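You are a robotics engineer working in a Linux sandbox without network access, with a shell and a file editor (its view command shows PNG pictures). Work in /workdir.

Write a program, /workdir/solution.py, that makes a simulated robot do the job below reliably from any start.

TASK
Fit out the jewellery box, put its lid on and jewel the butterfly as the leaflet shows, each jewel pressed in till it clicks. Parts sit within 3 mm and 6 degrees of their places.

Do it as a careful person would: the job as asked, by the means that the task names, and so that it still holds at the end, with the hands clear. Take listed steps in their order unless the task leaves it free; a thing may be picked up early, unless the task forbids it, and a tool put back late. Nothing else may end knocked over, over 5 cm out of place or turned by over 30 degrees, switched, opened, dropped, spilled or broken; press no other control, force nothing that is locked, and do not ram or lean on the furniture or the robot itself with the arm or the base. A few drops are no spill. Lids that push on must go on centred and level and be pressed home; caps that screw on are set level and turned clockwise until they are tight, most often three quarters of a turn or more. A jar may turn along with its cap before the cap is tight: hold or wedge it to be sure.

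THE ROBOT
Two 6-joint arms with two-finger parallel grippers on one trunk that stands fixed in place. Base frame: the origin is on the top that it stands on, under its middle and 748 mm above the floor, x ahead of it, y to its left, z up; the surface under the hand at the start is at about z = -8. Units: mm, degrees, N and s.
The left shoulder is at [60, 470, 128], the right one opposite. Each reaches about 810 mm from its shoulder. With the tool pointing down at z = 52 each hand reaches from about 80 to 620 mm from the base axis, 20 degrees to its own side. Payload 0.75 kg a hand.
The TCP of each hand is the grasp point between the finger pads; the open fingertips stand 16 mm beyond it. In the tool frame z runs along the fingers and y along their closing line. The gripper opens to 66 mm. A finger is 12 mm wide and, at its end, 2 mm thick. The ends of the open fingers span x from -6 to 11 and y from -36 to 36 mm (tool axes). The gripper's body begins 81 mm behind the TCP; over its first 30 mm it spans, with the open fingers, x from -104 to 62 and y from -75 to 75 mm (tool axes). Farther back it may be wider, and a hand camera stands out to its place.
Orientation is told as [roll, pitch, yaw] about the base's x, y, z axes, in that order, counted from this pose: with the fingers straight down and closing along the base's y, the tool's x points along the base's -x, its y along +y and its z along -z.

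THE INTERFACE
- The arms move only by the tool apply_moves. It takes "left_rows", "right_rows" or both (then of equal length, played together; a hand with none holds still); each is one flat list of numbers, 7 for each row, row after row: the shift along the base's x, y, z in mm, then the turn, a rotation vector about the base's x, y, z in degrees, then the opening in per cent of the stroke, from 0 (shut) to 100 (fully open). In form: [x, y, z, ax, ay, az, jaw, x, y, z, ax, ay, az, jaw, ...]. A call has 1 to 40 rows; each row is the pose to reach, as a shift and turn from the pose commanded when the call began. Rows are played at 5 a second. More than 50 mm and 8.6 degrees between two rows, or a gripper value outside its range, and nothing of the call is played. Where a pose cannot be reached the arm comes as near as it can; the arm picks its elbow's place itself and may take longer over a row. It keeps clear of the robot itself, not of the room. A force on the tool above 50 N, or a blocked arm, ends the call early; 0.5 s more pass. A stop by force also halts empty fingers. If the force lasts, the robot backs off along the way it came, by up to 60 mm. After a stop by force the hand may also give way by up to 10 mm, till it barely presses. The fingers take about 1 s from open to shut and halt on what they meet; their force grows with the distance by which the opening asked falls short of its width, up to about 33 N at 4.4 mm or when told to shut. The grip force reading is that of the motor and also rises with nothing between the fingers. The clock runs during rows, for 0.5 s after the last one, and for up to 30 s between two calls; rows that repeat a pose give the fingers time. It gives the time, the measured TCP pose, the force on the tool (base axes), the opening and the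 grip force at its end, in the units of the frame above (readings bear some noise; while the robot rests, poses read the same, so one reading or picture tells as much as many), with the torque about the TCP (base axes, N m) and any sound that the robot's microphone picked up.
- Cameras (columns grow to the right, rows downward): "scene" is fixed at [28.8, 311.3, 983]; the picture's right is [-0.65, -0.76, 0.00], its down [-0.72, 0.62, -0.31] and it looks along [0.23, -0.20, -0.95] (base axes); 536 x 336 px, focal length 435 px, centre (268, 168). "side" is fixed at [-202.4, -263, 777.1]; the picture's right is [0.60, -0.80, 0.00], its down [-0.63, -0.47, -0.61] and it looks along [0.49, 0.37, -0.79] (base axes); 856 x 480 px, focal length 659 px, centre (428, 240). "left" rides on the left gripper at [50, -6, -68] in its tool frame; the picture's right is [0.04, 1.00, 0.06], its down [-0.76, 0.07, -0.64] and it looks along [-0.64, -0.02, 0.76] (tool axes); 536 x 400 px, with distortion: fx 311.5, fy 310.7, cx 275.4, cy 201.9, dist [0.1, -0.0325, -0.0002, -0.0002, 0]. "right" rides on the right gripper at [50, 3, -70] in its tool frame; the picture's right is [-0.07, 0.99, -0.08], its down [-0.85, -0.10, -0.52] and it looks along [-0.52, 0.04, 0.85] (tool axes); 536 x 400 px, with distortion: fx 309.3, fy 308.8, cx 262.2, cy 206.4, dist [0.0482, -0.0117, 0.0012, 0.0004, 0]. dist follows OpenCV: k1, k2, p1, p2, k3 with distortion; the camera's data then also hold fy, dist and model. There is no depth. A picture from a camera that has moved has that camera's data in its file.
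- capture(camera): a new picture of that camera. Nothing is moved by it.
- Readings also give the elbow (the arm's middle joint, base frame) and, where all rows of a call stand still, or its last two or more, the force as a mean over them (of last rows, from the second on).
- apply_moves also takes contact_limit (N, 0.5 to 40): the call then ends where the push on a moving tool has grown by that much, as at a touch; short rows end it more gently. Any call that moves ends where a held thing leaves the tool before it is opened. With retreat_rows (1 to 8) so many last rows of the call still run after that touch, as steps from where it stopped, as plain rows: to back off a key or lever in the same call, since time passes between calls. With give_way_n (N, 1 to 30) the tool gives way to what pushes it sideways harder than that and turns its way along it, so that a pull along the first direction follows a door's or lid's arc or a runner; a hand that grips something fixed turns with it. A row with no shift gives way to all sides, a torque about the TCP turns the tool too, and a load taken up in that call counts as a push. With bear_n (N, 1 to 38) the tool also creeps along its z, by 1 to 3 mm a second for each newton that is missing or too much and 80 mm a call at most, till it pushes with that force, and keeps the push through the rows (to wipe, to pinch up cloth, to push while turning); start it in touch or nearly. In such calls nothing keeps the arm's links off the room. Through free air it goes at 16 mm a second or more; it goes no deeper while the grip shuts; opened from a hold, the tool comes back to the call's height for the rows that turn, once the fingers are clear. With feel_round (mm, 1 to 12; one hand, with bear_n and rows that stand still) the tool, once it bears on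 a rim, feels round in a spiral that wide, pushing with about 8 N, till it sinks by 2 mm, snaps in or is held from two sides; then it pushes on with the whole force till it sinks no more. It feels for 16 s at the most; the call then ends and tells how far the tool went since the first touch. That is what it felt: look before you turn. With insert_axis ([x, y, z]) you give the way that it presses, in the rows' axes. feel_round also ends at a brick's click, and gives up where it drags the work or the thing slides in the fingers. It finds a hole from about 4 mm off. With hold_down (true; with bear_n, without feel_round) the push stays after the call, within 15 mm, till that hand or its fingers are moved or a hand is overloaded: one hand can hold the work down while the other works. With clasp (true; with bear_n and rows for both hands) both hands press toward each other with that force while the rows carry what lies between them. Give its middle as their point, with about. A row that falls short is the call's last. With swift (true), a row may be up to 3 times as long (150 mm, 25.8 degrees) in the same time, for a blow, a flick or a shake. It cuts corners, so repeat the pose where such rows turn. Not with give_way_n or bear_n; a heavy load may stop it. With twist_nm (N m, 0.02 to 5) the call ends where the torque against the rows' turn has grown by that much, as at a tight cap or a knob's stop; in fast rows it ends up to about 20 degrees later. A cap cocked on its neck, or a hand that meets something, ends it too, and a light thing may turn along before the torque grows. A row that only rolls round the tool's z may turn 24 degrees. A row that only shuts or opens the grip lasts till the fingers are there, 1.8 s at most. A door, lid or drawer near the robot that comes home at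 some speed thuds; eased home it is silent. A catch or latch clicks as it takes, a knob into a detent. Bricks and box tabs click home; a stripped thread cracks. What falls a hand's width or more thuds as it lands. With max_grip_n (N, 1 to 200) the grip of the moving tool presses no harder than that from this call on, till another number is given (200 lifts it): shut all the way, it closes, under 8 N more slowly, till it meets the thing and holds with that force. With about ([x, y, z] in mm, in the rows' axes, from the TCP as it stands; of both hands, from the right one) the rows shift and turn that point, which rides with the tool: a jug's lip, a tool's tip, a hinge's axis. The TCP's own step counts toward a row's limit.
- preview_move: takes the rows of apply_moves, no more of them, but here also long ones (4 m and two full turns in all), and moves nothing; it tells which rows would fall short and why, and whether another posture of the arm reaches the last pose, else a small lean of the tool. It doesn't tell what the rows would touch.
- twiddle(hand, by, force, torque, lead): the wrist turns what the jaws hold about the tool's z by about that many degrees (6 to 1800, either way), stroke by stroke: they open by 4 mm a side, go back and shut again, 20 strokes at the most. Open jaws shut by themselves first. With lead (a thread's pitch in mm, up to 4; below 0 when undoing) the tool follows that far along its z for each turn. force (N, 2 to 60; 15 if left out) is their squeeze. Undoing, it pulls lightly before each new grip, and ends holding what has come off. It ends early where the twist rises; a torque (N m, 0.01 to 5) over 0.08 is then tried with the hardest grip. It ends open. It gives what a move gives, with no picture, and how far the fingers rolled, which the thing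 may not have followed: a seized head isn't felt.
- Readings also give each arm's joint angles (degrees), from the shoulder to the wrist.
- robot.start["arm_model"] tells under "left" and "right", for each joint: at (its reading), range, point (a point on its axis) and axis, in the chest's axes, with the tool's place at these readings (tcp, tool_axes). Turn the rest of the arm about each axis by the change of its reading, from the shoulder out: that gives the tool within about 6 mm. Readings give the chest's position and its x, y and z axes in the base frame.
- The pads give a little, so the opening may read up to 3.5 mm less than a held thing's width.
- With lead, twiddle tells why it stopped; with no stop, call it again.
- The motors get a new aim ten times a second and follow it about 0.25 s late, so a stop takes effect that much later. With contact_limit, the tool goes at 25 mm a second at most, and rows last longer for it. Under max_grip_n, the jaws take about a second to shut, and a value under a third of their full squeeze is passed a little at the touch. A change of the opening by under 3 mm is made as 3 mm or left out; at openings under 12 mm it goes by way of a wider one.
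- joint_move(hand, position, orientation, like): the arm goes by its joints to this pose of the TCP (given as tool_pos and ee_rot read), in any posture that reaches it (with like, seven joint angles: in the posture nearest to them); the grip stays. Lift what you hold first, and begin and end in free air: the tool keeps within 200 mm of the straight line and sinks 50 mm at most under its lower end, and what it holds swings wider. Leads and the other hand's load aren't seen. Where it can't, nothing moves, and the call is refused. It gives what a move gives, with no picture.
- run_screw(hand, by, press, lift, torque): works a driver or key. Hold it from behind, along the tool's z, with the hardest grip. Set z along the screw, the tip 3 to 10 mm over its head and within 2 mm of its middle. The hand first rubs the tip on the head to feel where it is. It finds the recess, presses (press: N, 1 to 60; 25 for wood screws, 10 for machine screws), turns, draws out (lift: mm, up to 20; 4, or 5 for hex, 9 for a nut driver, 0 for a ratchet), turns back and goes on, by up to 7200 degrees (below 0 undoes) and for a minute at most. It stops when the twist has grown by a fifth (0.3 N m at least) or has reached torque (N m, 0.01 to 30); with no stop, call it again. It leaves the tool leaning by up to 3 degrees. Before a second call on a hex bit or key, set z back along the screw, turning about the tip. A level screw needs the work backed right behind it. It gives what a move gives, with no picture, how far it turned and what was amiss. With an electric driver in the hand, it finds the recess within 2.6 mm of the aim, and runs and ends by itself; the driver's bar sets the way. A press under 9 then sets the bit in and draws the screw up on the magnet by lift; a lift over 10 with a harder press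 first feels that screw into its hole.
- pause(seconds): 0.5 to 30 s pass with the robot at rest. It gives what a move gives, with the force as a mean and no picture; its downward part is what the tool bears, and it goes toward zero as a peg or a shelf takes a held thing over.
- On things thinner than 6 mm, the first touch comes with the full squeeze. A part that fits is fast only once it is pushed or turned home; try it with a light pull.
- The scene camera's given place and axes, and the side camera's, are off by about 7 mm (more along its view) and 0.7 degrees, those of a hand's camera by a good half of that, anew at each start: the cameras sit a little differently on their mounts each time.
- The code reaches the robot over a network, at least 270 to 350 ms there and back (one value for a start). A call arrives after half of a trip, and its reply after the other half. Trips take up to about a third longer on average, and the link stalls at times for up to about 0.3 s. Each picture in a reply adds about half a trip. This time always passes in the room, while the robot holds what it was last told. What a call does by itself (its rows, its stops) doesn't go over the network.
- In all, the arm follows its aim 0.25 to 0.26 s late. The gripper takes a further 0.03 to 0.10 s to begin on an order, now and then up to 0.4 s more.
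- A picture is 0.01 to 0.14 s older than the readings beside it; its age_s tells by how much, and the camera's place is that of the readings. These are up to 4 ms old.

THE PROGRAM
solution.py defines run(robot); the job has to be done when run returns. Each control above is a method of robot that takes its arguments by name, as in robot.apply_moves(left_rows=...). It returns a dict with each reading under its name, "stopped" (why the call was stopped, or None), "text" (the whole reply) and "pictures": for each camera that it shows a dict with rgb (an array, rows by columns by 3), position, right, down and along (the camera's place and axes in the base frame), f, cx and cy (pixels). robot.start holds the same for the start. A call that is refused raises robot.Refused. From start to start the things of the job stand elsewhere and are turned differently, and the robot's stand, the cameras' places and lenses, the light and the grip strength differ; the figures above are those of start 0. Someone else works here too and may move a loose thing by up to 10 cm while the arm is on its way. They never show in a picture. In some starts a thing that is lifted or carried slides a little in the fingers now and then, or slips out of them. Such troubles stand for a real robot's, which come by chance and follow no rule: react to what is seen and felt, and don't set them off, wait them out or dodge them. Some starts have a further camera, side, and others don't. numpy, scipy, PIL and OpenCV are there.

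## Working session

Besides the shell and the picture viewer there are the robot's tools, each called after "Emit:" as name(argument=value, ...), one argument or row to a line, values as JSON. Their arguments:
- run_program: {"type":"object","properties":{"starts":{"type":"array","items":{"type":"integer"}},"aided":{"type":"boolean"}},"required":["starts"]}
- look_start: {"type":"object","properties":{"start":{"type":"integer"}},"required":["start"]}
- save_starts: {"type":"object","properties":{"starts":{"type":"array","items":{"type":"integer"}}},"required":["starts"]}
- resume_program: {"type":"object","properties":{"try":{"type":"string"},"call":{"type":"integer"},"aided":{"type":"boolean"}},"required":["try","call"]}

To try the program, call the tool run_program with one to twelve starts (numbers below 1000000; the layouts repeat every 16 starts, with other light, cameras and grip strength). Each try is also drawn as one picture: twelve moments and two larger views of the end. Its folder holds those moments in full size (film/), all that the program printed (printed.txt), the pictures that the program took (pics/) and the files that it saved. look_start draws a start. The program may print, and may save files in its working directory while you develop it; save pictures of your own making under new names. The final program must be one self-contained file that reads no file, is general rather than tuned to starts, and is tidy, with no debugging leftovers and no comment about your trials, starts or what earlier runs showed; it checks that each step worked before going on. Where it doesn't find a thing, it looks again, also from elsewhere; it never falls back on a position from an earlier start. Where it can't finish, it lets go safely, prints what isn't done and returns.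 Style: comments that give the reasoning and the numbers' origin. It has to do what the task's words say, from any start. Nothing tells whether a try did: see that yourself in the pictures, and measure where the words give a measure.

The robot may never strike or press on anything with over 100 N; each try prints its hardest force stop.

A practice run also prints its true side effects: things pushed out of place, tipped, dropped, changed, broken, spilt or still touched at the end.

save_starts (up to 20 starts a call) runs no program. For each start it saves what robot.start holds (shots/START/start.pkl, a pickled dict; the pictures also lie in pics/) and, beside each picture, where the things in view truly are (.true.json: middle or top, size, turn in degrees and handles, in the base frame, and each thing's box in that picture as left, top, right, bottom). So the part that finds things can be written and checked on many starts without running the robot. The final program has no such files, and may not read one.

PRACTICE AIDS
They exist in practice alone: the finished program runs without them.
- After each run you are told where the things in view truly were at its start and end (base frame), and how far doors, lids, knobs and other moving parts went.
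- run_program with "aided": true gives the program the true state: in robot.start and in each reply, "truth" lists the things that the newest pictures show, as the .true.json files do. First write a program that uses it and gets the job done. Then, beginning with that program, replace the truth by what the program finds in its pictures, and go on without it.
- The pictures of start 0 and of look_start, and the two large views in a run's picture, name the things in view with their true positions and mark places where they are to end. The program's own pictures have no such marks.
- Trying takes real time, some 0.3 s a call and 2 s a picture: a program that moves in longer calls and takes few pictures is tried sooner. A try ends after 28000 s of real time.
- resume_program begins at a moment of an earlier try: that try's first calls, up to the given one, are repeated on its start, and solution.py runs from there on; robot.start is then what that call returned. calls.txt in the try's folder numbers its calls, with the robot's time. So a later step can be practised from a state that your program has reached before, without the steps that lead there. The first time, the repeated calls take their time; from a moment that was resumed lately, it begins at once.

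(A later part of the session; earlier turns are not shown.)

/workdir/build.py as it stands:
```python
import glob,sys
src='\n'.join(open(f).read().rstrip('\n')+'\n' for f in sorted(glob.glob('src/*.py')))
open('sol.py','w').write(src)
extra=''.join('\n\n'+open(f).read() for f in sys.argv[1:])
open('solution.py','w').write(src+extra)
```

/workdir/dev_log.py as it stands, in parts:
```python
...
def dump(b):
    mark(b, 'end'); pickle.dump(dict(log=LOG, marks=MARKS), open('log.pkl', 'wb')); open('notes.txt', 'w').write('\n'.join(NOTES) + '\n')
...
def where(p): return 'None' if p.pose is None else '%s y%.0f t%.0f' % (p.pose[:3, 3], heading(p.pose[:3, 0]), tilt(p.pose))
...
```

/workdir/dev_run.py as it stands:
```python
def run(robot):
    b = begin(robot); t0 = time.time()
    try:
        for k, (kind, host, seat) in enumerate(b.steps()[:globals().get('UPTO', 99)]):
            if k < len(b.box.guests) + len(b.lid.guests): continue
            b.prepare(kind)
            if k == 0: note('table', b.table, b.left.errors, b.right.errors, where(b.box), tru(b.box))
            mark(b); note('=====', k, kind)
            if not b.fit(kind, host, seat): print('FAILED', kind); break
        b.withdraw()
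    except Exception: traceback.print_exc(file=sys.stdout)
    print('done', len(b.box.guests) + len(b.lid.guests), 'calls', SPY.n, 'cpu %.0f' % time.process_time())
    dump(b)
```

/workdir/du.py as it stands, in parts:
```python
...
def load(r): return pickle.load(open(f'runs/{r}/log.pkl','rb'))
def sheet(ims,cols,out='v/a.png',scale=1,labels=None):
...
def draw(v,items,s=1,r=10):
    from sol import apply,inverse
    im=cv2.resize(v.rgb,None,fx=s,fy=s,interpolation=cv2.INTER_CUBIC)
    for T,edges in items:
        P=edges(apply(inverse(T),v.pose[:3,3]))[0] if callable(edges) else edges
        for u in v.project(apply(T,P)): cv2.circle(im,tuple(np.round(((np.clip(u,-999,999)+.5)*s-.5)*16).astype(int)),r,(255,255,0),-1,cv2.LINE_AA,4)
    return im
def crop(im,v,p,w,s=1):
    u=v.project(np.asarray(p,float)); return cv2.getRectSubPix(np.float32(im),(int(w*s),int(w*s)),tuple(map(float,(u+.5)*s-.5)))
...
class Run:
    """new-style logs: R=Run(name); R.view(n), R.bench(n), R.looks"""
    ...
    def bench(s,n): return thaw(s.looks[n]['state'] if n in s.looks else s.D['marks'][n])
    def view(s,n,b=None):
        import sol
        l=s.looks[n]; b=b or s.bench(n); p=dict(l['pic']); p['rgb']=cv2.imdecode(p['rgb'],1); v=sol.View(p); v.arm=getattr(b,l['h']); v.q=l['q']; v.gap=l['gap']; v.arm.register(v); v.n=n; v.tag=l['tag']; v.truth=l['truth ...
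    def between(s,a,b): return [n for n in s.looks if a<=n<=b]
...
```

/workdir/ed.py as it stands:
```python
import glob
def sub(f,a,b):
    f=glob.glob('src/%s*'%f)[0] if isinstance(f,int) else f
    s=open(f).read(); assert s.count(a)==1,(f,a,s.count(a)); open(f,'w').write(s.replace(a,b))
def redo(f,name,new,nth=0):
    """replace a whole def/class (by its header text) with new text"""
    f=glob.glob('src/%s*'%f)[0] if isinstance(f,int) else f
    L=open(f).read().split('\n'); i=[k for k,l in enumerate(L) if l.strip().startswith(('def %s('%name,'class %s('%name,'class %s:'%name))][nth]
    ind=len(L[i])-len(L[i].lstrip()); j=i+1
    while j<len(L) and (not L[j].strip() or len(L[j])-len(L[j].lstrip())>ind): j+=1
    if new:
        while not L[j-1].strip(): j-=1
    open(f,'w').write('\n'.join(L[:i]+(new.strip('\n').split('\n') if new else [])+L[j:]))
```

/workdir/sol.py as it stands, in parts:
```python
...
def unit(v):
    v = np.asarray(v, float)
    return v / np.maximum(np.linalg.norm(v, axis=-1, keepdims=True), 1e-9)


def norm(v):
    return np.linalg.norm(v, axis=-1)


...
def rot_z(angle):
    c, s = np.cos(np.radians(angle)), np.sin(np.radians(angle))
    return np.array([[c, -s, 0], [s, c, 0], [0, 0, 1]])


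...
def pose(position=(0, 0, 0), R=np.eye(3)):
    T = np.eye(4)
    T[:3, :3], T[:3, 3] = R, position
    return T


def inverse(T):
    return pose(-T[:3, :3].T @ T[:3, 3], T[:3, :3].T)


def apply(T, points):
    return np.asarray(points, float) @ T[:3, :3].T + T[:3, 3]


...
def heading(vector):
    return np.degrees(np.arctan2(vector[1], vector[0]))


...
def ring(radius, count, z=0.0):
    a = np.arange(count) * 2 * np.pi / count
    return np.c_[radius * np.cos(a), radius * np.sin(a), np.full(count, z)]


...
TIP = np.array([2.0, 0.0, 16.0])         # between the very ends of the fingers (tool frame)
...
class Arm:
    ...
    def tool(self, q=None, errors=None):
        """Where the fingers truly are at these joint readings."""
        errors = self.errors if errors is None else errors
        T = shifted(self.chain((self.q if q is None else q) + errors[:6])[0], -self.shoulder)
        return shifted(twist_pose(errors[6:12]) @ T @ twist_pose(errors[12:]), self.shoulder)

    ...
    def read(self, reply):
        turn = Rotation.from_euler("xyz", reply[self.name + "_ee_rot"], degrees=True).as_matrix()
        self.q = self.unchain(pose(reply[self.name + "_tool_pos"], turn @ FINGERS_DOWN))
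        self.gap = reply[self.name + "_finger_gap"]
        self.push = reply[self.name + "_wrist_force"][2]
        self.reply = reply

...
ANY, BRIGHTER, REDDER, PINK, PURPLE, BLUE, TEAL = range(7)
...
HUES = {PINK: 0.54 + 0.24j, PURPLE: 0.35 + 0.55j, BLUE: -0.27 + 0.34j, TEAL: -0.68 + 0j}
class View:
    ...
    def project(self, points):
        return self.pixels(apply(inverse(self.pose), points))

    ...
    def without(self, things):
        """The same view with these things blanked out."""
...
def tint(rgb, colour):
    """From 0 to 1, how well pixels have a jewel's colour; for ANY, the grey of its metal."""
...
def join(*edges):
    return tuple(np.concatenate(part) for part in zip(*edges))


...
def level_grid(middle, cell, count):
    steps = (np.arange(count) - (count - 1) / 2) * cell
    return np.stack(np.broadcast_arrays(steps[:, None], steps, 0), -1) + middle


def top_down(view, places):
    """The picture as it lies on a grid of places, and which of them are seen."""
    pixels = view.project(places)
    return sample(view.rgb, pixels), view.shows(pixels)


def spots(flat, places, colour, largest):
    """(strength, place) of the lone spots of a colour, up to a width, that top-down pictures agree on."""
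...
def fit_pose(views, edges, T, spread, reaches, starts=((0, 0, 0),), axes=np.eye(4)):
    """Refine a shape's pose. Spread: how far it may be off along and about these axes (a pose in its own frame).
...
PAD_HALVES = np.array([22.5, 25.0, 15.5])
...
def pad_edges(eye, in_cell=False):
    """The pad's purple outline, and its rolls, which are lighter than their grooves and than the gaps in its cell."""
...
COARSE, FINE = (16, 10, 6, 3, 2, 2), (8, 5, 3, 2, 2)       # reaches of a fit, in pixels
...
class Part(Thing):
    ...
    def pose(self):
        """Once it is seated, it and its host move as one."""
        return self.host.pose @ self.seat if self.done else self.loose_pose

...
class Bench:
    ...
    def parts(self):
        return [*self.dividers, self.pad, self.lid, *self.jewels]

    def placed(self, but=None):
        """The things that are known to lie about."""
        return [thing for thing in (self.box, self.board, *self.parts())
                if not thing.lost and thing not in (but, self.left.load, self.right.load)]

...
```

View /workdir/start0/pics/000_side.png

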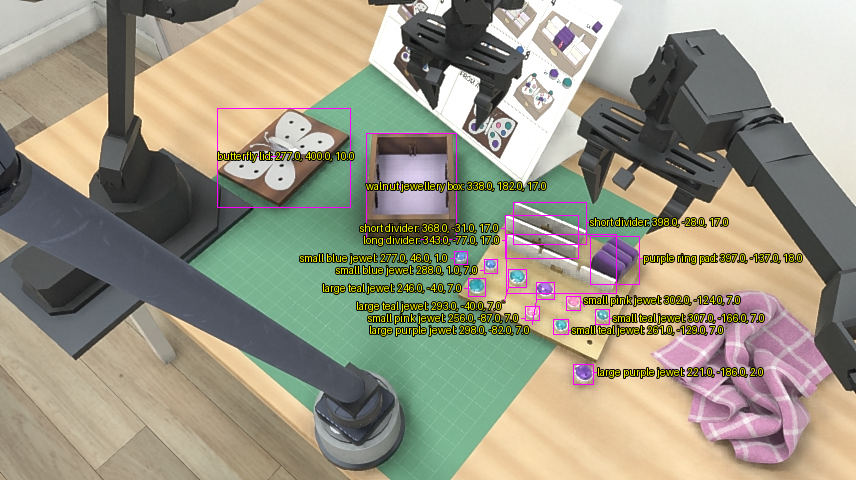

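```bash
cd /workdir && export OMP_NUM_THREADS=1 && cat > t43.py <<'E'
from du import *; from sol import *; import sys,glob,os
np.set_printoptions(precision=1)
D=[];S=[]
opts=[(1,1),(1.04,1.04),(1.08,1.08),(1.04,1),(1.04,1.1),(1,1.1),(1.12,1.12)]
for d in sorted(glob.glob('runs/02[1-2]*')):
    r=os.path.basename(d); R=Run(r); ns=sorted(R.looks); k=0; fin=[]
    for i,n in enumerate(ns[:-1]):
        tag=R.looks[n]['tag']
        if n<200 or n>640: continue
        b=R.bench(n); A=b.working; p=A.load
        tr={t['name'].split()[-1]:t for t in R.looks[n]['truth']}
        if 'pad' not in tr or 'box' not in tr: continue
        yaw=heading(b.box.pose[:3,0]); ty=tr['box']['yaw']; ty+=180*round((yaw-ty)/180)
        true=rot_z(-ty)@(np.array(tr['pad']['centre'])-tr['box']['centre'])+Z*25
        if norm(true-(0,-29,25.5))<6: fin.append((b.pad.pressed,*(true-(0,-29,25.5))[:2]))
        if tag[0]!='aim' or not isinstance(p,Pad) or k>1: continue
        k+=1; v=R.view(n,b); H=inverse(A.grasp.pose); grip=inverse(H)@pose(TIP-4*Z); row=[]
        for by,bz in opts:
            scale=np.where(np.abs(grip[:3,1])>0.7,v.gap/2/PAD_HALVES,(by,by,bz))
            def sq(eye):
                a,c,s=pad_edges(eye/scale); return a*scale,unit(c*scale),s
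            f=fit_pose([v],sq,A.tool()@H,(3,.2,3,.5,4,.5),COARSE,[(0,),(2,),(-2,)],grip)
            row.append(np.r_[true-apply(inverse(b.box.pose),f.pose[:3,3]),f.share*100,f.values[4]])
        D.append(row)
    fin=np.array(fin); print(r,[fin[fin[:,0]==x,1:].mean(0) for x in (0,1)])
for o,m,s in zip(opts,np.mean(D,0),np.std(D,0)): print(o,m,s)
E
python3 t43.py 2>&1| tail -32; grep -h "inspect.*ring pad.*off" runs/02[12]*/notes.txt | sed 's/.*off//' | paste - - | head -30
```

```text
021_start33 [array([ 0. , -0.1]), array([-1.1,  1.9])]
021_start34 [array([-0.6, -1.1]), array([-0.5, -0.1])]
021_start38 [array([ 0.8, -1.4]), array([-0.6, -0.8])]
021_start41 [array([ 0.5, -1. ]), array([-1.5,  1. ])]
021_start53 [array([ 1. , -1.1]), array([-1., -1.])]
021_start55 [array([ 1.5, -1. ]), array([ 0.5, -1. ])]
021_start56 [array([1.5, 0.8]), array([ 0.5, -0.2])]
021_start58 [array([ 0.4, -1.1]), array([1.5, 0.8])]
021_start59 [array([-0.4, -2.3]), array([ 0.6, -2. ])]
021_start60 [array([ 0.9, -2.2]), array([-0.4, -0.3])]
021_start61 [array([-0.3, -2.1]), array([-0.3, -2.1])]
021_start62 [array([-0.6, -1.1]), array([1.5, 0.8])]
022_start41 [array([-0.5,  1. ]), array([-0.,  1.])]
022_start49 [array([ 0.6, -1.1]), array([-0.2,  0.4])]
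022_start50 [array([ 0.8, -2.1]), array([ 0.4, -1.1])]
022_start54 [array([ 0.3, -1.4]), array([-2.4, -0.6])]
022_start57 [array([ 0.5, -2. ]), array([-0.5, -2. ])]
022_start60 [array([1.4, 0.9]), array([0.3, 1.6])]
022_start63 [array([-1.5,  0.4]), array([-1.3,  0.4])]
022_start67 [array([-0.5, -0.5]), array([-1. ,  0.8])]
022_start68 [array([ 0.6, -1. ]), array([-0.4, -1.2])]
022_start74 [array([-0.6, -1.1]), array([ 0.7, -0.2])]
022_start75 [array([0.9, 0.6]), array([ 0.8, -0.4])]
022_start78 [array([-0.6, -1.1]), array([1.5, 0.8])]
(1, 1) [ 0.1 -1.  -2.3 67.1  1.5] [0.4 0.7 1.  6.1 1.3]
(1.04, 1.04) [ 0.1 -0.1 -0.3 61.7  3. ] [0.5 1.1 1.4 4.4 1.6]
(1.08, 1.08) [ 0.1 -0.4  0.5 57.9  4.7] [0.5 2.1 2.4 4.9 1.8]
(1.04, 1) [ 0.1 -0.2 -0.9 62.7  3. ] [0.5 0.9 1.4 5.  1.6]
(1.04, 1.1) [ 0.1 -0.2  0.3 60.6  3.2] [0.5 1.3 1.5 3.9 1.6]
(1, 1.1) [ 0.1 -0.7 -1.  64.   1.7] [0.5 1.2 1.1 3.8 1.4]
(1.12, 1.12) [ 0.1 -0.4  1.4 55.5  6. ] [0.5 2.7 2.9 6.2 2.2]
 [-0.1 -0.4  2.3 -0.1  0.   0.3]	 [-1.   1.2  2.  -0.1  0.1  2.3]
 [-1.4 -1.1  0.6  0.1 -0.1 -0.9]	 [-1.   0.   1.2  0.   0.1 -0.7]
 [ 0.7 -1.6  1.5 -0.  -0.1 -0.6]	 [-0.4 -0.7  1.   0.1 -0.1 -0.2]
 [-0.  -0.6  1.6 -0.2 -0.1  2.2]	 [-1.4  0.8  1.3 -0.2 -0.1  2.3]
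 [ 0.7 -1.3  1.4  0.2  0.  -0.5]	 [-1.  -2.1  1.9  0.2 -0.  -0.2]
 [ 1.4 -1.2  1.7  0.1 -0.  -0.9]	 [ 0.5 -1.7  1.7  0.  -0.  -0.6]
 [ 0.8  0.3  1.8  0.2 -0.  -0.2]	 [ 0.1 -0.2  1.5  0.3 -0.  -0.2]
 [ 0.8 -1.   1.  -0.   0.   1.1]	 [ 1.2  0.7  1.6  0.1  0.  -2.6]
 [-0.6 -1.5  2.  -0.2 -0.1  0.2]	 [ 1.3 -2.2  1.6  0.2  0.1 -0.1]
 [ 0.3 -1.7  1.8  0.2 -0.1  0.2]	 [-0.8 -0.1  1.9 -0.1  0.   0.3]
 [-0.8 -1.9  1.6 -0.2 -0.  -0.1]	 [-1.  -1.8  1.7 -0.2 -0.  -0.1]
 [-1.1 -1.3  0.8 -0.1 -0.  -0.1]	 [ 1.6  1.2  1.8 -0.1 -0.  -2.6]
 [ 0.4  1.5  1.  -0.2  0.  -1.6]	 [ 0.   1.3  1.4 -0.2 -0.1 -1.3]
 [ 0.3 -1.3  1.6  0.1 -0.  -1.9]	 [ 0.3  0.3  1.   0.1  0.  -0.2]
 [ 0.6 -1.5  2.7 -0.1  0.   0.1]	 [ 0.1 -0.7  2.7 -0.2 -0.  -0. ]
 [ 0.5 -1.8  2.2  0.1  0.  -0.2]	 [-1.3 -0.4  1.9 -0.  -0.   1.7]
 [ 0.2 -1.3  2.6 -0.1  0.   0.1]	 [-0.1 -1.   2.2 -0.  -0.   0.2]
 [ 0.5  1.2  1.9 -0.2  0.1  0.1]	 [-0.3  1.8  1.7 -0.2  0.   0.1]
 [-1.2  0.1  1.9  0.1 -0.1  1.5]	 [-0.1  0.7  0.8 -0.1  0.   1.8]
 [-1.1 -0.8  1.1  0.1 -0.   0.8]	 [-1.4  0.8  1.1  0.   0.   0.8]
 [-0.4 -2.   0.8 -0.   0.1  0.1]	 [-0.9 -1.8  0.8 -0.   0.   0.5]
 [-1.4 -1.   0.9 -0.1  0.1 -0.3]	 [ 0.1 -0.1  0.9 -0.2  0.1 -0.5]
 [ 1.8  1.7  2.2 -0.3  0.1 -0.1]	 [ 3.1  1.7  2.1 -0.2  0.   0.5]
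 [-0.3 -0.   1.1  0.3 -0.   2.5]	 [ 0.3 -0.9  2.1  0.1  0.1  0.6]
 [-0.6 -0.7  2.  -0.  -0.1 -0.7]	 [ 1.2  1.   1.4 -0.2  0.1 -1.8]
```

```bash
cd /workdir && export OMP_NUM_THREADS=1 && sed -i 's/^opts=.*/opts=[(1,0),(1,1),(1,2),(1,3),(0.98,1),(0.98,2),(1.02,1),(1.02,2)]/; s/v.gap\/2\/PAD_HALVES,(by,by,bz)/(v.gap+bz)\/2\/PAD_HALVES,by/' t43.py && python3 t43.py 2>&1| tail -8
```

```text
(1, 0) [ 0.1 -1.  -2.3 67.1  1.5] [0.4 0.7 1.  6.1 1.3]
(1, 1) [ 0.1  0.3 -0.7 63.  -0.2] [0.5 1.7 2.2 7.7 3. ]
(1, 2) [ 0.1  2.   1.4 55.3 -2.7] [0.5 2.3 2.8 6.9 4.1]
(1, 3) [ 0.1  3.1  2.7 51.7 -3.5] [0.5 2.4 3.1 8.  3.6]
(0.98, 1) [ 0.1  0.8 -0.6 56.9 -2.7] [0.5 2.4 2.9 6.6 4.6]
(0.98, 2) [ 0.1  2.3  1.3 53.6 -4.3] [0.5 2.4 3.  7.2 4.1]
(1.02, 1) [ 0.   0.3 -0.3 68.   1.2] [0.4 0.6 0.9 6.8 1.1]
(1.02, 2) [ 0.   1.7  1.5 60.5 -0.8] [0.5 1.8 2.4 7.8 3.5]
```

```bash
cd /workdir && awk '/===== 6 /,0' runs/022_start41/notes.txt | cut -c1-200 | head -14; grep -B4 "TROUBLE" runs/022_start57/notes.txt | cut -c1-200; grep -B4 "TROUBLE the lid" runs/022_start60/notes.txt | cut -c1-200; awk '/===== 6 /,0' runs/022_start74/notes.txt | cut -c1-330 | head -24
```

```text
425 1009s ===== 6 small pink jewel
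429 1019s inspect left True ['small pin', 'small tea', 'small blu'] [ 186.1 -111.6    2.3] y-1 t127 TRUE small pin [ 188 -112    3] y-43 t130 
429 1019s plan right lean 90 at [-4.  0. -0.] cost 13.05 open 28.00 VIA TABLE 1.9s
435 1046s track jewel 3 True 0.69/18 [-0.   0.8  0.3 -0.   0.  -0.1]
437 1049s track jewel 1 FAILED 0.32/21 [ 0.4  0.4  0.1 -0.   0.   0. ]
437 1049s TROUBLE the jewel is no longer where it was
443 1068s inspect left True ['small pin', 'small tea', 'small blu'] [ 186.1 -111.6    2.3] y-1 t127 TRUE small pin [ 188 -112    3] y-43 t130 
443 1068s plan right lean 90 at [-4.  0. -0.] cost 12.89 open 28.00 VIA TABLE 1.9s
448 1089s track jewel 3 True 0.80/20 [ 0.3  1.1  0.1 -0.   0.  -0.3]
450 1092s track jewel 1 FAILED 0.20/13 [-0.3  0.2 -0.  -0.  -0.   0. ]
450 1092s TROUBLE the jewel is no longer where it was
456 1110s inspect left True ['small pin', 'small tea', 'small blu'] [ 186.4 -111.5    2.2] y-1 t128 TRUE small pin [ 188 -112    3] y-43 t130 
456 1110s plan right lean 90 at [-4.  0. -0.] cost 13.06 open 28.00 VIA TABLE 1.9s
461 1131s track jewel 3 True 0.74/20 [-0.1  0.7  0.4 -0.  -0.  -0. ]
192 508s check_hold gap 3.00 0.23/11 [-0.   0.1  1.   0.  -0.3 -0.5] UNSEEN slid [ 0.1  0.1 -5. ] [ 0.  -1.7 -0.2] TRUE short div [320 137 119] y91 t26
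192 508s track box 3 True 0.97/119 [ 0.   0.1 -0.1  0.  -0.   0.1]
194 512s check_hold gap 3.00 0.26/12 [ 0.   0.1  1.5  0.   0.2 -0.6] UNSEEN slid [ 0.1  0.1 -5. ] [ 0.  -1.7 -0.2] TRUE short div [320 137  82] y91 t26
194 512s track box 1 True 0.96/76 [-0.1 -0.  -0.1  0.  -0.  -0. ]
194 512s TROUBLE the short divider has shifted in the fingers
--
503 1202s lower from [ 2.4 -1.   4.3] to [ 0.9 -0.6 -0.2] push 14.30
511 1224s inspect left True ['small pin'] [164.7 -41.    3.6] y-80 t43 TRUE small pin [167 -42   1] y144 t43 
511 1224s plan right lean -15 at [ 0.5  0.  -1.8] cost 8.52 open 28.00 VIA TABLE 1.3s
516 1242s track jewel 3 FAILED 0.37/16 [-0.3 -5.8 -0.   0.  -0.  -0.4]
516 1242s TROUBLE the jewel is no longer where it was
522 1261s inspect left True ['small pin'] [164.5 -40.9   3.6] y-80 t42 TRUE small pin [167 -42   1] y144 t43 
522 1261s plan right lean -15 at [ 0.5  0.  -1.8] cost 8.56 open 28.00 VIA TABLE 1.3s
527 1279s track jewel 3 True 0.60/26 [ 0.  -6.2  0.   0.  -0.  -0.4]
529 1282s track jewel 1 FAILED 0.49/21 [ 1.   0.3 -0.  -0.   0.   0. ]
529 1282s TROUBLE the jewel is no longer where it was
386 1009s locate box [268.8  12.3  -7.6] y172 t0 TRUE walnut je [267   9  17] y171 t0
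390 1016s inspect left True ['lid'] [243.8 266.9   8.9] y121 t0 TRUE butterfly [245 264  11] y120 t0 
390 1016s plan left lean 0 at [0. 0. 4.] cost 0.13 open 25 direct 0.1s
395 1034s track lid 3 FAILED 0.07/9 [ 1.6 -2.1 -0.4 -0.   0.  -0.8]
395 1034s TROUBLE the lid is no longer where it was
427 999s ===== 6 small pink jewel
432 1016s inspect right FAILED ['small pin', 'small blu'] [439.2 -34.   13.6] y0 t0 TRUE large tea [296  49  10] y-174 t0 
436 1027s inspect right FAILED ['small pin', 'small tea', 'small blu', 'large tea', 'large pur'] [ 271.9 -284.1   13.6] y0 t0 TRUE small pin [ 280 -227    9] y153 t123 
440 1039s inspect right FAILED ['small pin', 'small tea', 'small blu', 'large tea', 'large pur'] [ 288.  -346.6   13.6] y0 t0 TRUE small pin [ 280 -227    9] y153 t123 
444 1050s inspect right FAILED ['small pin', 'small tea', 'small blu', 'large tea', 'large pur'] [ 241.6 -326.4   13.6] y0 t0 TRUE small pin [ 280 -227    9] y153 t123 
448 1064s inspect right FAILED ['small pin', 'small tea', 'small blu', 'large tea', 'large pur'] [ 324.3 -346.6   13.6] y0 t0 TRUE small pin [ 280 -227    9] y153 t123 
466 1107s take_stock board [280.8 -86.9  -0.5] y-93 t0 [209 -40]2 [ 245 -169]2 [ 203 -165]1 [253 -44]1 [298  47]2 [169  29]2 [207 -83]1 [ 247 -127]1 [423  25]1 [ 271 -284]5 [ 322 -347]5 [439 -34]2 [417 -28]5 [ 312 -256]5 [ 241 -327]5
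471 1130s inspect right FAILED ['small pin', 'small blu'] [439.2 -34.8  13.6] y0 t0 TRUE large tea [296  49  10] y-174 t0 
475 1141s inspect right FAILED ['small pin', 'small tea', 'small blu', 'large tea', 'large pur'] [ 271.9 -284.8   13.6] y0 t0 TRUE small pin [ 280 -227    9] y153 t123 
479 1154s inspect right FAILED ['small pin', 'small tea', 'small blu', 'large tea', 'large pur'] [ 322.3 -347.4   13.6] y0 t0 TRUE small pin [ 280 -227    9] y153 t123 
483 1169s inspect right FAILED ['small pin', 'small tea', 'small blu', 'large tea', 'large pur'] [417.1 -28.7  13.6] y0 t0 TRUE large tea [296  49  10] y-174 t0 
487 1181s inspect right FAILED ['small pin', 'small tea', 'small blu', 'large tea', 'large pur'] [ 312.2 -256.6   13.6] y0 t0 TRUE small pin [ 280 -227    9] y153 t123 
491 1193s inspect right FAILED ['small pin', 'small tea', 'small blu', 'large tea', 'large pur'] [ 241.6 -327.2   13.6] y0 t0 TRUE small pin [ 280 -227    9] y153 t123 
537 1273s take_stock board [280.7 -86.7  -0.7] y-93 t0 [ 246 -169]5 [210 -42]5 [299  46]5 [252 -42]5 [ 202 -167]5 [167  28]5 [ 248 -126]5 [208 -82]5 [ 399 -368]5 [ 389 -405]5 [ 270 -284]5 [422 -26]5 [ 349 -261]5 [ 315 -257]5 [ 438 -374]5
541 1296s inspect right True ['small tea'] [ 248.  -169.5   13.1] y-0 t0 TRUE small tea [ 246 -167   14] y-24 t0 
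546 1314s inspect left True ['small tea'] [210.7 -41.1  13.6] y0 t0 TRUE small tea [209 -39  14] y71 t0 
550 1329s inspect left True ['large tea'] [299.1  46.    8.3] y-0 t0 TRUE large tea [296  49  10] y-174 t0 
554 1342s inspect left True ['large pur'] [253.2 -43.2  13.4] y-0 t0 TRUE large pur [251 -41  15] y21 t0 
559 1360s inspect right True ['large pur'] [ 205.7 -167.4   13.2] y-0 t0 TRUE large pur [ 204 -165   15] y110 t0 
564 1379s inspect left True ['large tea'] [169.9  30.5   8.5] y0 t0 TRUE large tea [167  32  10] y-16 t0 
569 1396s inspect right True ['small blu'] [ 249.2 -127.5   13.3] y-0 t0 TRUE small blu [ 247 -125   14] y-124 t0 
574 1416s inspect left True ['small blu'] [208.4 -82.8  13.6] y0 t0 TRUE small blu [207 -81  14] y-5 t0 
579 1437s inspect right FAILED ['small pin', 'small tea', 'small blu', 'large tea', 'large pur'] [ 399.9 -368.9   13.6] y0 t0 TRUE small pin [ 280 -227    9] y153 t123 
583 1449s inspect right FAILED ['small pin', 'small tea', 'small blu', 'large tea', 'large pur'] [ 389.8 -405.2   13.6] y0 t0 TRUE small pin [ 280 -227    9] y153 t123 
```

```bash
cd /workdir && export OMP_NUM_THREADS=1 && cat > t44.py <<'E'
# crops round the part in work: run:call ...
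from du import *; from sol import *; import sys
ims=[];L=[];RR={}
for a in sys.argv[1:]:
    r,n=a.split(':'); n=int(n); R=RR.get(r) or RR.setdefault(r,Run(r)); b=R.bench(n); v=R.view(n,b)
    P=[p for p in b.parts() if p.host is not None and not p.done]; p=min(P,key=lambda p:norm(v.project(p.pose[:3,3])-(268,150)))
    w=50*v.focal[0]/norm(p.pose[:3,3]-v.pose[:3,3]); s=4
    for it in ([],[(p.pose,p.edges)]):
        ims.append(cv2.resize(crop(draw(v,it,s,20),v,p.pose[:3,3],w,s),(260,260))); L.append(a[-6:])
sheet(ims,6,labels=L)
E
python3 t44.py 022_start41:427 022_start41:429 022_start41:435 022_start41:437 022_start41:450 022_start57:511 022_start57:516 022_start57:527 022_start57:529; cp v/a.png v/b.png; python3 - <<'E'
from du import *; from sol import *
R=Run('022_start74'); ims=[];L=[]
for n in R.between(449,466):
    v=R.view(n); u=v.project(np.array([282,-229,9.]))
    if 0<u[0]<536 and 0<u[1]<400: ims.append(v.rgb); L.append('%d %s'%(n,u))
sheet(ims,3,labels=L)
E
```

```text
(no output)
```

View /workdir/v/b.png

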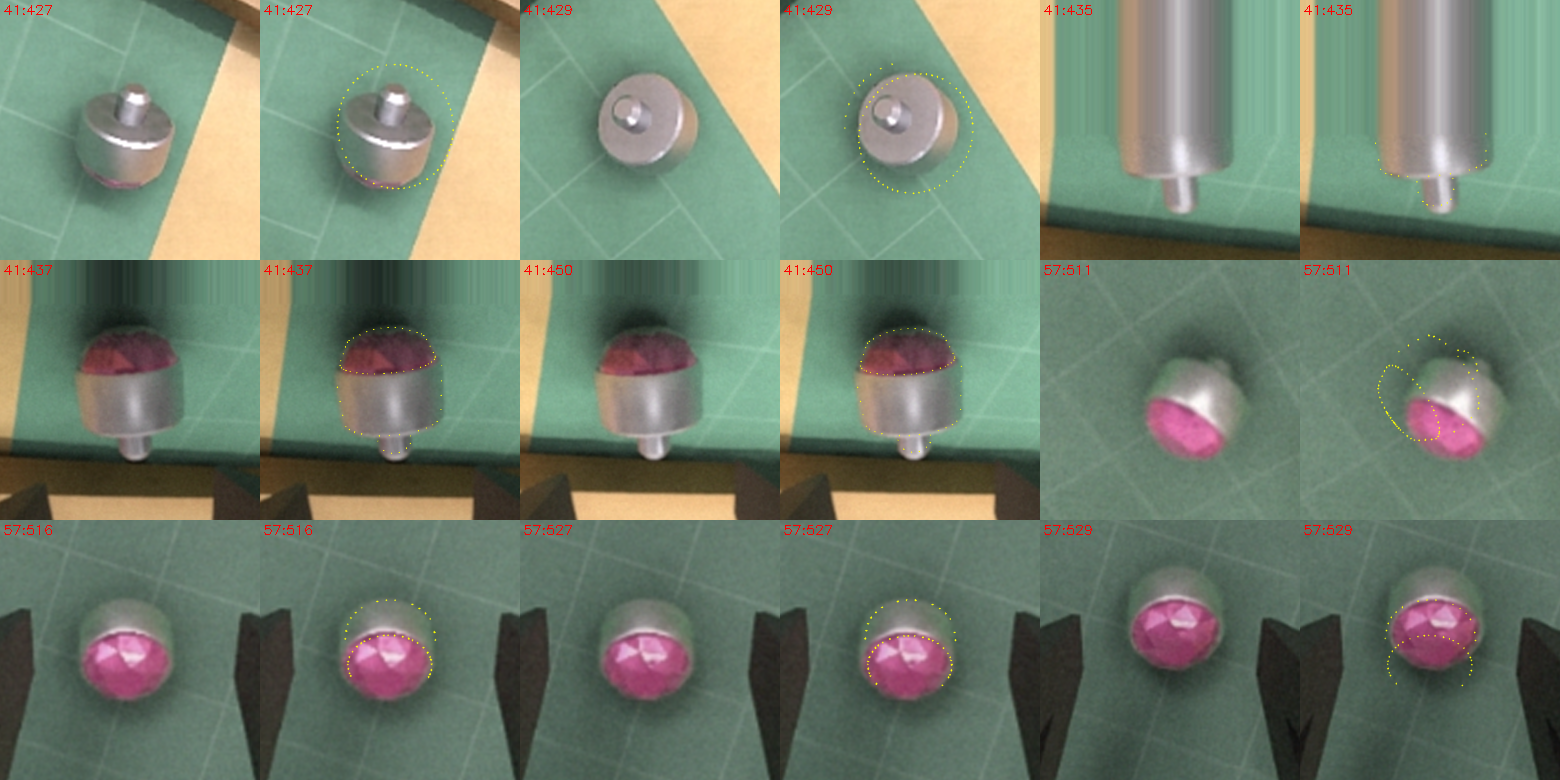

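View /workdir/v/a.png

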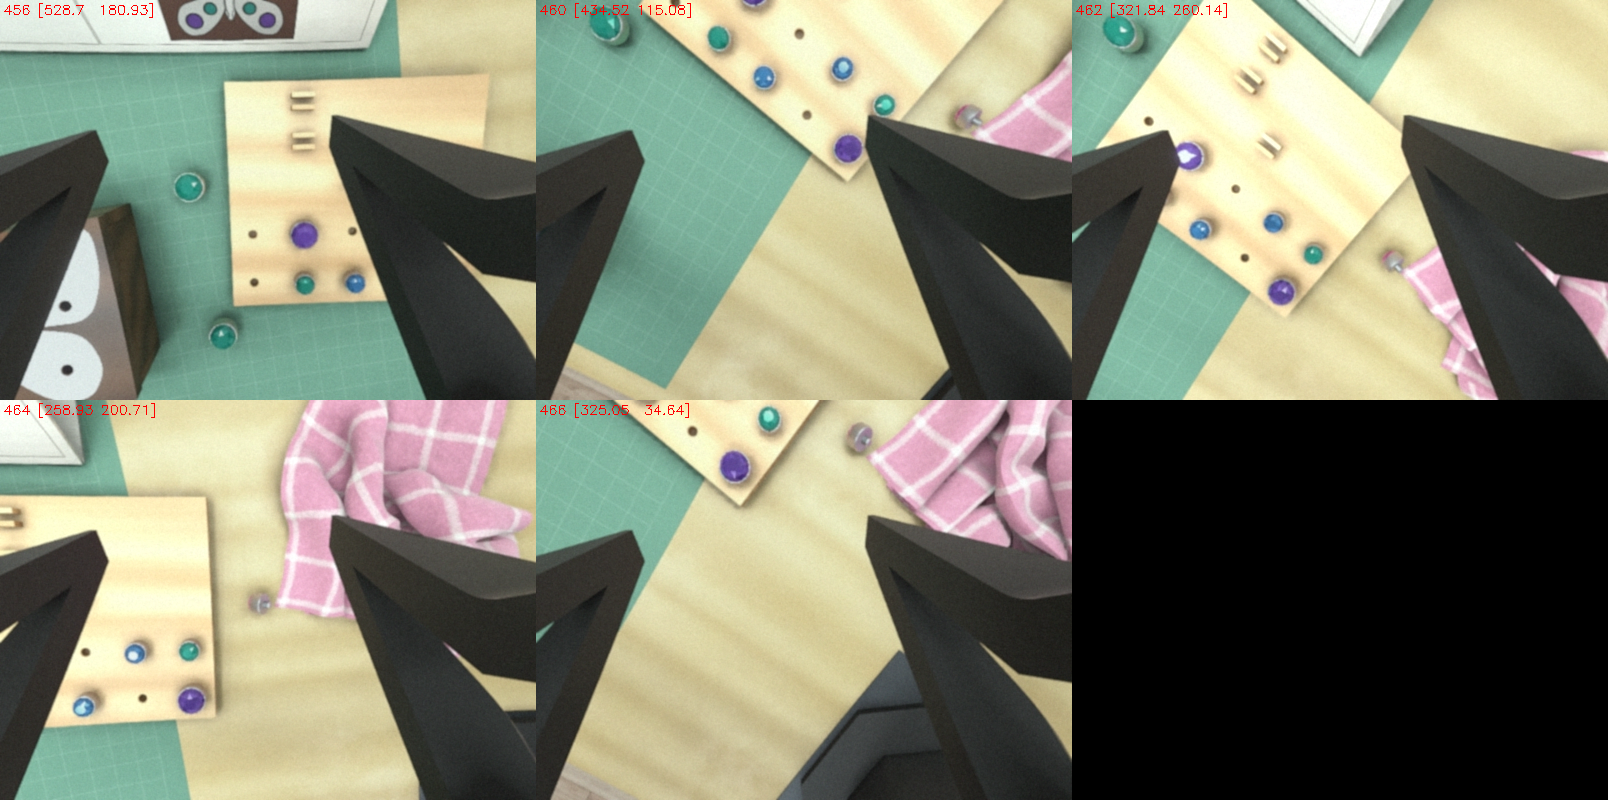

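```bash
cd /workdir && export OMP_NUM_THREADS=1 && cat > t45.py <<'E'
# collect top-down stacks of all surveys
from du import *; from sol import *; import sys,glob,os
out=[]
for d in sorted(glob.glob('runs/0[12]*')):
    r=os.path.basename(d)
    try:
        R=Run(r); groups=[]; cur=[]
        for n in sorted(R.looks):
            if 'take_stock' in R.looks[n]['tag'] and ('survey' in R.looks[n]['tag'] or 'circle' in R.looks[n]['tag']): cur.append(n)
            elif cur: groups.append(cur); cur=[]
        if cur: groups.append(cur)
        for g in groups[:3]:
            if len(g)>19: continue
            later=[n for n in R.looks if n>g[-1]]; b=R.bench(min(later) if later else g[-1])
            views=[R.view(n,b) for n in g if 'survey' in R.looks[n]['tag']]
            middle=np.array([290,b.box.pose[1,3]-250,b.table]); cell=2.0; places=level_grid(middle+Z*16,cell,280)
            known=[t for t in b.placed() if t is not b.board and (t not in b.jewels or t.done)]
            flat=[top_down(v.without(known),places) for v in views]
            T={}
            for n in g:
                for t in R.looks[n]['truth']:
                    if t['name'].endswith('jewel') and t['centre'][2]<40: T[tuple(t['centre'])]=t
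            out.append(dict(r=r,n=g[-1],middle=middle,flat=[(np.uint8(a),s) for a,s in flat],truth=list(T.values()),box=b.box.pose,board=b.board.pose))
    except Exception as e: print(r,repr(e)[:80])
print(len(out)); pickle.dump(out,open('surv.pkl','wb'))
E
time python3 t45.py | tail -5; ls -la surv.pkl
```

```text
011_start3 FileNotFoundError(2, 'No such file or directory')
011_start4 FileNotFoundError(2, 'No such file or directory')
019_start47 FileNotFoundError(2, 'No such file or directory')
107
-rw-r--r-- 1 agent agent 267473192 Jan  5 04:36 surv.pkl
real	0m12.330s
user	0m10.120s
sys	0m1.452s
```

```bash
cd /workdir && export OMP_NUM_THREADS=1 && cat > t46.py <<'E'
from du import *; from sol import *; import sys,time
np.set_printoptions(precision=2)
S=pickle.load(open('surv.pkl','rb'))
def blobs(flat,places,width,wb=0.5,sig=3.0,rad=20,kth=1,N=12):
    cell=places[1,0,0]-places[0,0,0]
    shifts=(ring(rad/cell,N)[:,:2]).round().astype(int); total=0; count=0
    for rgb,seen in flat:
        light=cv2.GaussianBlur(np.log(rgb+20)@np.float32([[1,0,0],[-1,-1,wb],[0,1,0]]),(0,0),sig/cell)
        seen=cv2.erode(np.float32(seen),np.ones((7,7)))[...,None]
        both=np.array([seen*np.roll(seen,s,(0,1)) for s in shifts])
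        total=total+both*np.array([light-np.roll(light,s,(0,1)) for s in shifts]); count=count+both
    d=total/(count+0.5); m=unit(np.median(d,0))
    sc=np.float32(np.sort((d*m).sum(-1),0)[kth])
    peaks=np.argwhere((sc==cv2.dilate(sc,np.ones((11,11))))&(sc>0.05))
    return [(sc[i,j],places[i,j]) for i,j in peaks]
def old(flat,places):
    return [(s*(0.7 if c==ANY else 1),p) for c in (ANY,*HUES) for s,p in spots(flat,places,c,32)]
def grade(L,s):
    L=sorted([l for l in L if l[1][0]<440 and not (np.abs(apply(inverse(s['box']),l[1])[:2])<(90,65)).all()],key=lambda l:-l[0]); K=[]
    for l in L:
        if all(norm(l[1]-k[1])>15 for k in K): K.append(l)
    tr=[max([k[0] for k in K if norm((k[1]-t['centre'])[:2])<18],default=0) for t in s['truth']]
    fa=np.array([k[0] for k in K if all(norm((k[1]-t['centre'])[:2])>=18 for t in s['truth'])])
    return np.array(tr),np.array([(fa>x).sum() for x in tr]),fa
if __name__=='__main__':
  seen=set()
  M={'old':old,'a':partial(blobs,width=32),'b':partial(blobs,width=32,wb=0.25),'c':partial(blobs,width=32,kth=2),'d':partial(blobs,width=32,rad=17)}
  for s in S:
    odd=[t['tilt']>60 for t in s['truth']]; key=s['r'][4:]
    if not any(odd) or key in seen: continue
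    seen.add(key)
    places=level_grid(s['middle']+Z*16,2.0,280); flat=[(np.float32(a),m) for a,m in s['flat']]
    o=[]
    for k,f in M.items():
        tr,rk,fa=grade(f(flat,places),s); o.append('%s %.2f r%d f%d'%(k,tr.min(),rk.max(),(fa>0.13).sum()))
    print(s['r'],s['n'],[t['tilt'] for t in s['truth'] if t['tilt']>60],' | '.join(o))
E
time python3 t46.py | tail -40
```

```text
018_start33 109 [180] old 0.24 r0 f1 | a 0.00 r22 f5 | b 0.00 r14 f1 | c 0.00 r36 f7 | d 0.00 r22 f6
020_start34 113 [93] old 0.25 r0 f2 | a 0.24 r0 f1 | b 0.24 r0 f0 | c 0.27 r0 f1 | d 0.23 r0 f1
020_start38 115 [180] old 0.37 r0 f3 | a 0.23 r0 f3 | b 0.22 r0 f0 | c 0.23 r0 f5 | d 0.20 r0 f3
020_start41 113 [130] old 0.36 r0 f3 | a 0.14 r4 f4 | b 0.13 r2 f1 | c 0.16 r4 f6 | d 0.18 r0 f3
021_start58 121 [93] old 0.20 r3 f7 | a 0.11 r6 f4 | b 0.14 r2 f3 | c 0.13 r8 f8 | d 0.12 r6 f4
021_start59 485 [134] old 0.00 r57 f0 | a 0.00 r26 f4 | b 0.00 r18 f1 | c 0.00 r38 f4 | d 0.00 r30 f3
021_start62 113 [180] old 0.41 r0 f1 | a 0.16 r2 f4 | b 0.16 r1 f3 | c 0.18 r3 f8 | d 0.16 r1 f3
022_start49 115 [93] old 0.28 r0 f4 | a 0.00 r26 f4 | b 0.00 r13 f0 | c 0.00 r33 f4 | d 0.00 r28 f2
022_start50 120 [93] old 0.34 r0 f5 | a 0.26 r0 f3 | b 0.27 r0 f1 | c 0.26 r0 f3 | d 0.24 r0 f1
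022_start54 114 [180] old 0.23 r0 f1 | a 0.20 r1 f5 | b 0.20 r0 f0 | c 0.20 r2 f7 | d 0.18 r2 f7
022_start57 112 [93] old 0.26 r0 f6 | a 0.33 r0 f4 | b 0.33 r0 f3 | c 0.36 r0 f9 | d 0.35 r0 f4
022_start74 113 [123] old 0.11 r14 f9 | a 0.14 r3 f3 | b 0.11 r3 f3 | c 0.19 r4 f8 | d 0.13 r5 f5
real	0m7.292s
user	0m6.806s
sys	0m0.422s
```

```bash
cd /workdir && export OMP_NUM_THREADS=1 && python3 - <<'E'
from ed import *
redo(30,'spots','''
def spots(flat, places, colour, largest):
    """(strength, place) of the lone spots of a colour, up to a width, that top-down pictures agree on."""
    def disc(width):
        return cv2.getStructuringElement(cv2.MORPH_ELLIPSE, (int(width / cell) | 1,) * 2)

    def around(image):
        return np.array([np.roll(image, shift, (0, 1)) for shift in np.int32(ring(0.64 * largest / cell, 16)[:, :2])])

    cell, total, steps, count = places[1, 0, 0] - places[0, 0, 0], 0, 0, 0.5
    for rgb, seen in flat:
        # Closing fills in glints and grooves, the small opening wipes out lines, the large one is the background.
        tinted = cv2.morphologyEx(np.float32(tint(rgb, colour) * seen), cv2.MORPH_CLOSE, disc(6))
        behind = cv2.dilate(cv2.erode(np.where(seen, tinted, 1), disc(largest)) * seen, disc(largest))
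        total = total + (cv2.morphologyEx(tinted, cv2.MORPH_OPEN, disc(10 if colour == ANY else 2)) - behind).clip(0)
    mean = cv2.GaussianBlur(np.float32(total / (sum(seen for _, seen in flat) + 0.5)), (0, 0), largest / 8 / cell)
    strength = mean - np.sort(around(mean), 0)[-2]
    if colour == ANY:
        # Many things are grey and metal takes on their colours, so it also counts how unlike its surroundings it is.
        for rgb, seen in flat:
            light = cv2.GaussianBlur(np.log(rgb + 20) @ np.float32([[1, 0, 0], [-1, -1, 0.35], [0, 1, 0]]), (0, 0), 1.5)
            seen = cv2.erode(np.float32(seen), disc(10))[..., None]
            both = seen * around(seen)
            steps, count = steps + both * (light - around(light)), count + both
        steps = steps / count
        unlike = np.sort((steps * unit(np.median(steps, 0))).sum(-1), 0)[1]
        strength = np.float32(0.45 * strength.clip(0) + 0.6 * unlike.clip(0, 0.25))
    peaks = np.argwhere((strength == cv2.dilate(strength, disc(0.8 * largest))) & (strength > 0.06))
    return [(strength[i, j], places[i, j]) for i, j in peaks]
''')
E
python3 build.py dev_log.py dev_run.py; python3 - <<'E'
import re
s=open('t46.py').read()
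s=s.replace("(s*(0.7 if c==ANY else 1),p)","(s,p)")
s=re.sub(r"M=\{'old':old.*","M={'new':old}",s)
s=s.replace("if not any(odd) or key in seen","if key in seen").replace("    print(s['r']","    if any(odd) or rk.max()>0 or tr.min()<0.2: print(s['r']")
open('t46.py','w').write(s)
E
time python3 t46.py | tail -40
```

```text
018_start33 109 [180] new 0.24 r0 f0
020_start34 113 [93] new 0.28 r0 f1
020_start38 115 [180] new 0.37 r0 f2
020_start41 113 [130] new 0.31 r0 f1
021_start58 121 [93] new 0.18 r3 f5
021_start62 113 [180] new 0.37 r0 f1
022_start49 115 [93] new 0.22 r0 f3
022_start50 120 [93] new 0.36 r1 f5
022_start54 114 [180] new 0.23 r0 f1
022_start57 112 [93] new 0.30 r0 f4
022_start74 113 [123] new 0.11 r10 f4
real	0m10.573s
user	0m10.107s
sys	0m0.459s
```

```bash
cd /workdir && export OMP_NUM_THREADS=1 && cat > t47.py <<'E'
from t46 import *
for r in sys.argv[1:]:
  for s in [s for s in S if s['r']==r][:2]:
    places=level_grid(s['middle']+Z*16,2.0,280); flat=[(np.float32(a),m) for a,m in s['flat']]
    L=sorted([(v,p,c) for c in (ANY,*HUES) for v,p in spots(flat,places,c,32) if p[0]<440],key=lambda l:-l[0])
    B=blobs(flat,places,32,0.35)
    o=[]
    for v,p,c in L:
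        t=[t for t in s['truth'] if norm((p-t['centre'])[:2])<18]
        if v>0.09 and (not t or t[0]['tilt']>60): o.append('%s%.2f c%d %s b%.2f'%('**' if t else '',v,c,p[:2].astype(int),max([b[0] for b in B if norm(b[1]-p)<8],default=0)))
    print(r,'; '.join(o))
E
python3 t47.py 022_start74 021_start58 022_start50
```

```text
022_start74 0.19 c4 [421  24] b0.26; 0.18 c5 [439  18] b0.00; 0.14 c4 [417 -25] b0.00; 0.14 c0 [ 271 -285] b0.00; 0.13 c0 [ 325 -347] b0.00; 0.13 c0 [419  22] b0.26; 0.13 c0 [ 241 -327] b0.00; 0.12 c0 [ 315 -259] b0.00; 0.12 c3 [ 347 -347] b0.00; 0.12 c0 [ 351 -325] b0.05; 0.12 c0 [ 313 -295] b0.09; 0.11 c6 [425 -21] b0.00; **0.11 c0 [ 281 -225] b0.12; 0.10 c0 [ 287 -347] b0.00; 0.10 c3 [ 303 -347] b0.00; 0.10 c0 [413   2] b0.18; 0.09 c0 [209 -17] b0.00; 0.09 c3 [ 353 -311] b0.00
022_start74 0.20 c4 [419  26] b0.00; 0.20 c4 [417 -27] b0.21; 0.19 c3 [439 -33] b0.00; 0.18 c6 [427  14] b0.00; 0.16 c5 [435 -47] b0.00; 0.15 c3 [ 347 -347] b0.00; 0.14 c0 [ 271 -283] b0.00; 0.13 c0 [ 325 -347] b0.00; 0.12 c0 [ 315 -259] b0.00; 0.12 c0 [415 -29] b0.21; 0.12 c0 [ 241 -325] b0.00; 0.12 c0 [ 291 -347] b0.00; 0.12 c3 [ 355 -309] b0.00; 0.12 c6 [425 -15] b0.00; 0.11 c0 [ 353 -325] b0.07; 0.11 c0 [ 313 -293] b0.09; **0.11 c0 [ 281 -223] b0.13; 0.10 c3 [ 305 -347] b0.00; 0.09 c0 [ 353 -261] b0.00
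021_start58 0.34 c4 [423  25] b0.44; 0.32 c4 [421 -26] b0.00; 0.21 c0 [ 309 -296] b0.13; **0.18 c0 [ 285 -202] b0.00; 0.15 c0 [423  23] b0.44; 0.15 c0 [423  25] b0.44; 0.15 c0 [425  23] b0.44; 0.15 c0 [425  25] b0.44; 0.15 c0 [425  27] b0.44; 0.15 c0 [427  23] b0.44; 0.15 c0 [427  25] b0.44; 0.15 c0 [429  23] b0.44; 0.15 c0 [429  25] b0.44; 0.15 c0 [431  21] b0.44; **0.14 c3 [ 283 -210] b0.13; 0.14 c0 [ 341 -328] b0.10; 0.14 c0 [419 -26] b0.00; 0.13 c6 [439 -18] b0.00; 0.13 c0 [437  -6] b0.00; 0.13 c3 [ 317 -314] b0.00; 0.12 c0 [401 -28] b0.00; 0.12 c5 [439 -44] b0.00; 0.11 c0 [ 269 -336] b0.00; 0.11 c0 [ 379 -316] b0.07; 0.11 c0 [ 273 -284] b0.00; 0.10 c3 [ 353 -314] b0.00; 0.10 c0 [403  29] b0.00; 0.10 c0 [417   5] b0.20; 0.09 c0 [ 351 -264] b0.00
021_start58 0.32 c4 [419 -22] b0.00; 0.30 c4 [419  27] b0.20; 0.20 c0 [ 311 -294] b0.13; **0.18 c0 [ 285 -204] b0.00; 0.16 c6 [427 -14] b0.00; 0.15 c0 [419  25] b0.20; **0.14 c3 [ 285 -212] b0.13; 0.14 c0 [407 -22] b0.00; 0.13 c0 [405  27] b0.00; 0.12 c3 [ 425 -344] b0.00; 0.12 c0 [ 273 -284] b0.00; 0.11 c3 [ 321 -316] b0.11; 0.11 c0 [ 269 -336] b0.00; 0.10 c0 [425  39] b0.19; 0.10 c0 [ 351 -264] b0.00; 0.10 c3 [ 249 -320] b0.00; 0.10 c0 [417 201] b0.00; 0.09 c3 [ 345 -344] b0.00
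022_start50 0.37 c3 [ 253 -320] b0.00; **0.36 c0 [ 275 -210] b0.27; 0.17 c6 [355  27] b0.00; 0.17 c6 [219  21] b0.00; 0.16 c4 [ 339 -168] b0.00; 0.16 c3 [ 363 -318] b0.00; 0.12 c4 [ 385 -158] b0.05; 0.11 c4 [ 393 -188] b0.00; 0.10 c0 [ 319 -300] b0.16; 0.09 c3 [ 301 -278] b0.13
022_start50 **0.40 c0 [ 275 -211] b0.27; 0.33 c3 [ 253 -321] b0.00; 0.21 c6 [221  18] b0.00; 0.18 c6 [355  28] b0.00; 0.14 c6 [129 134] b0.00; 0.12 c3 [ 367 -317] b0.00; 0.10 c0 [ 319 -301] b0.17
```

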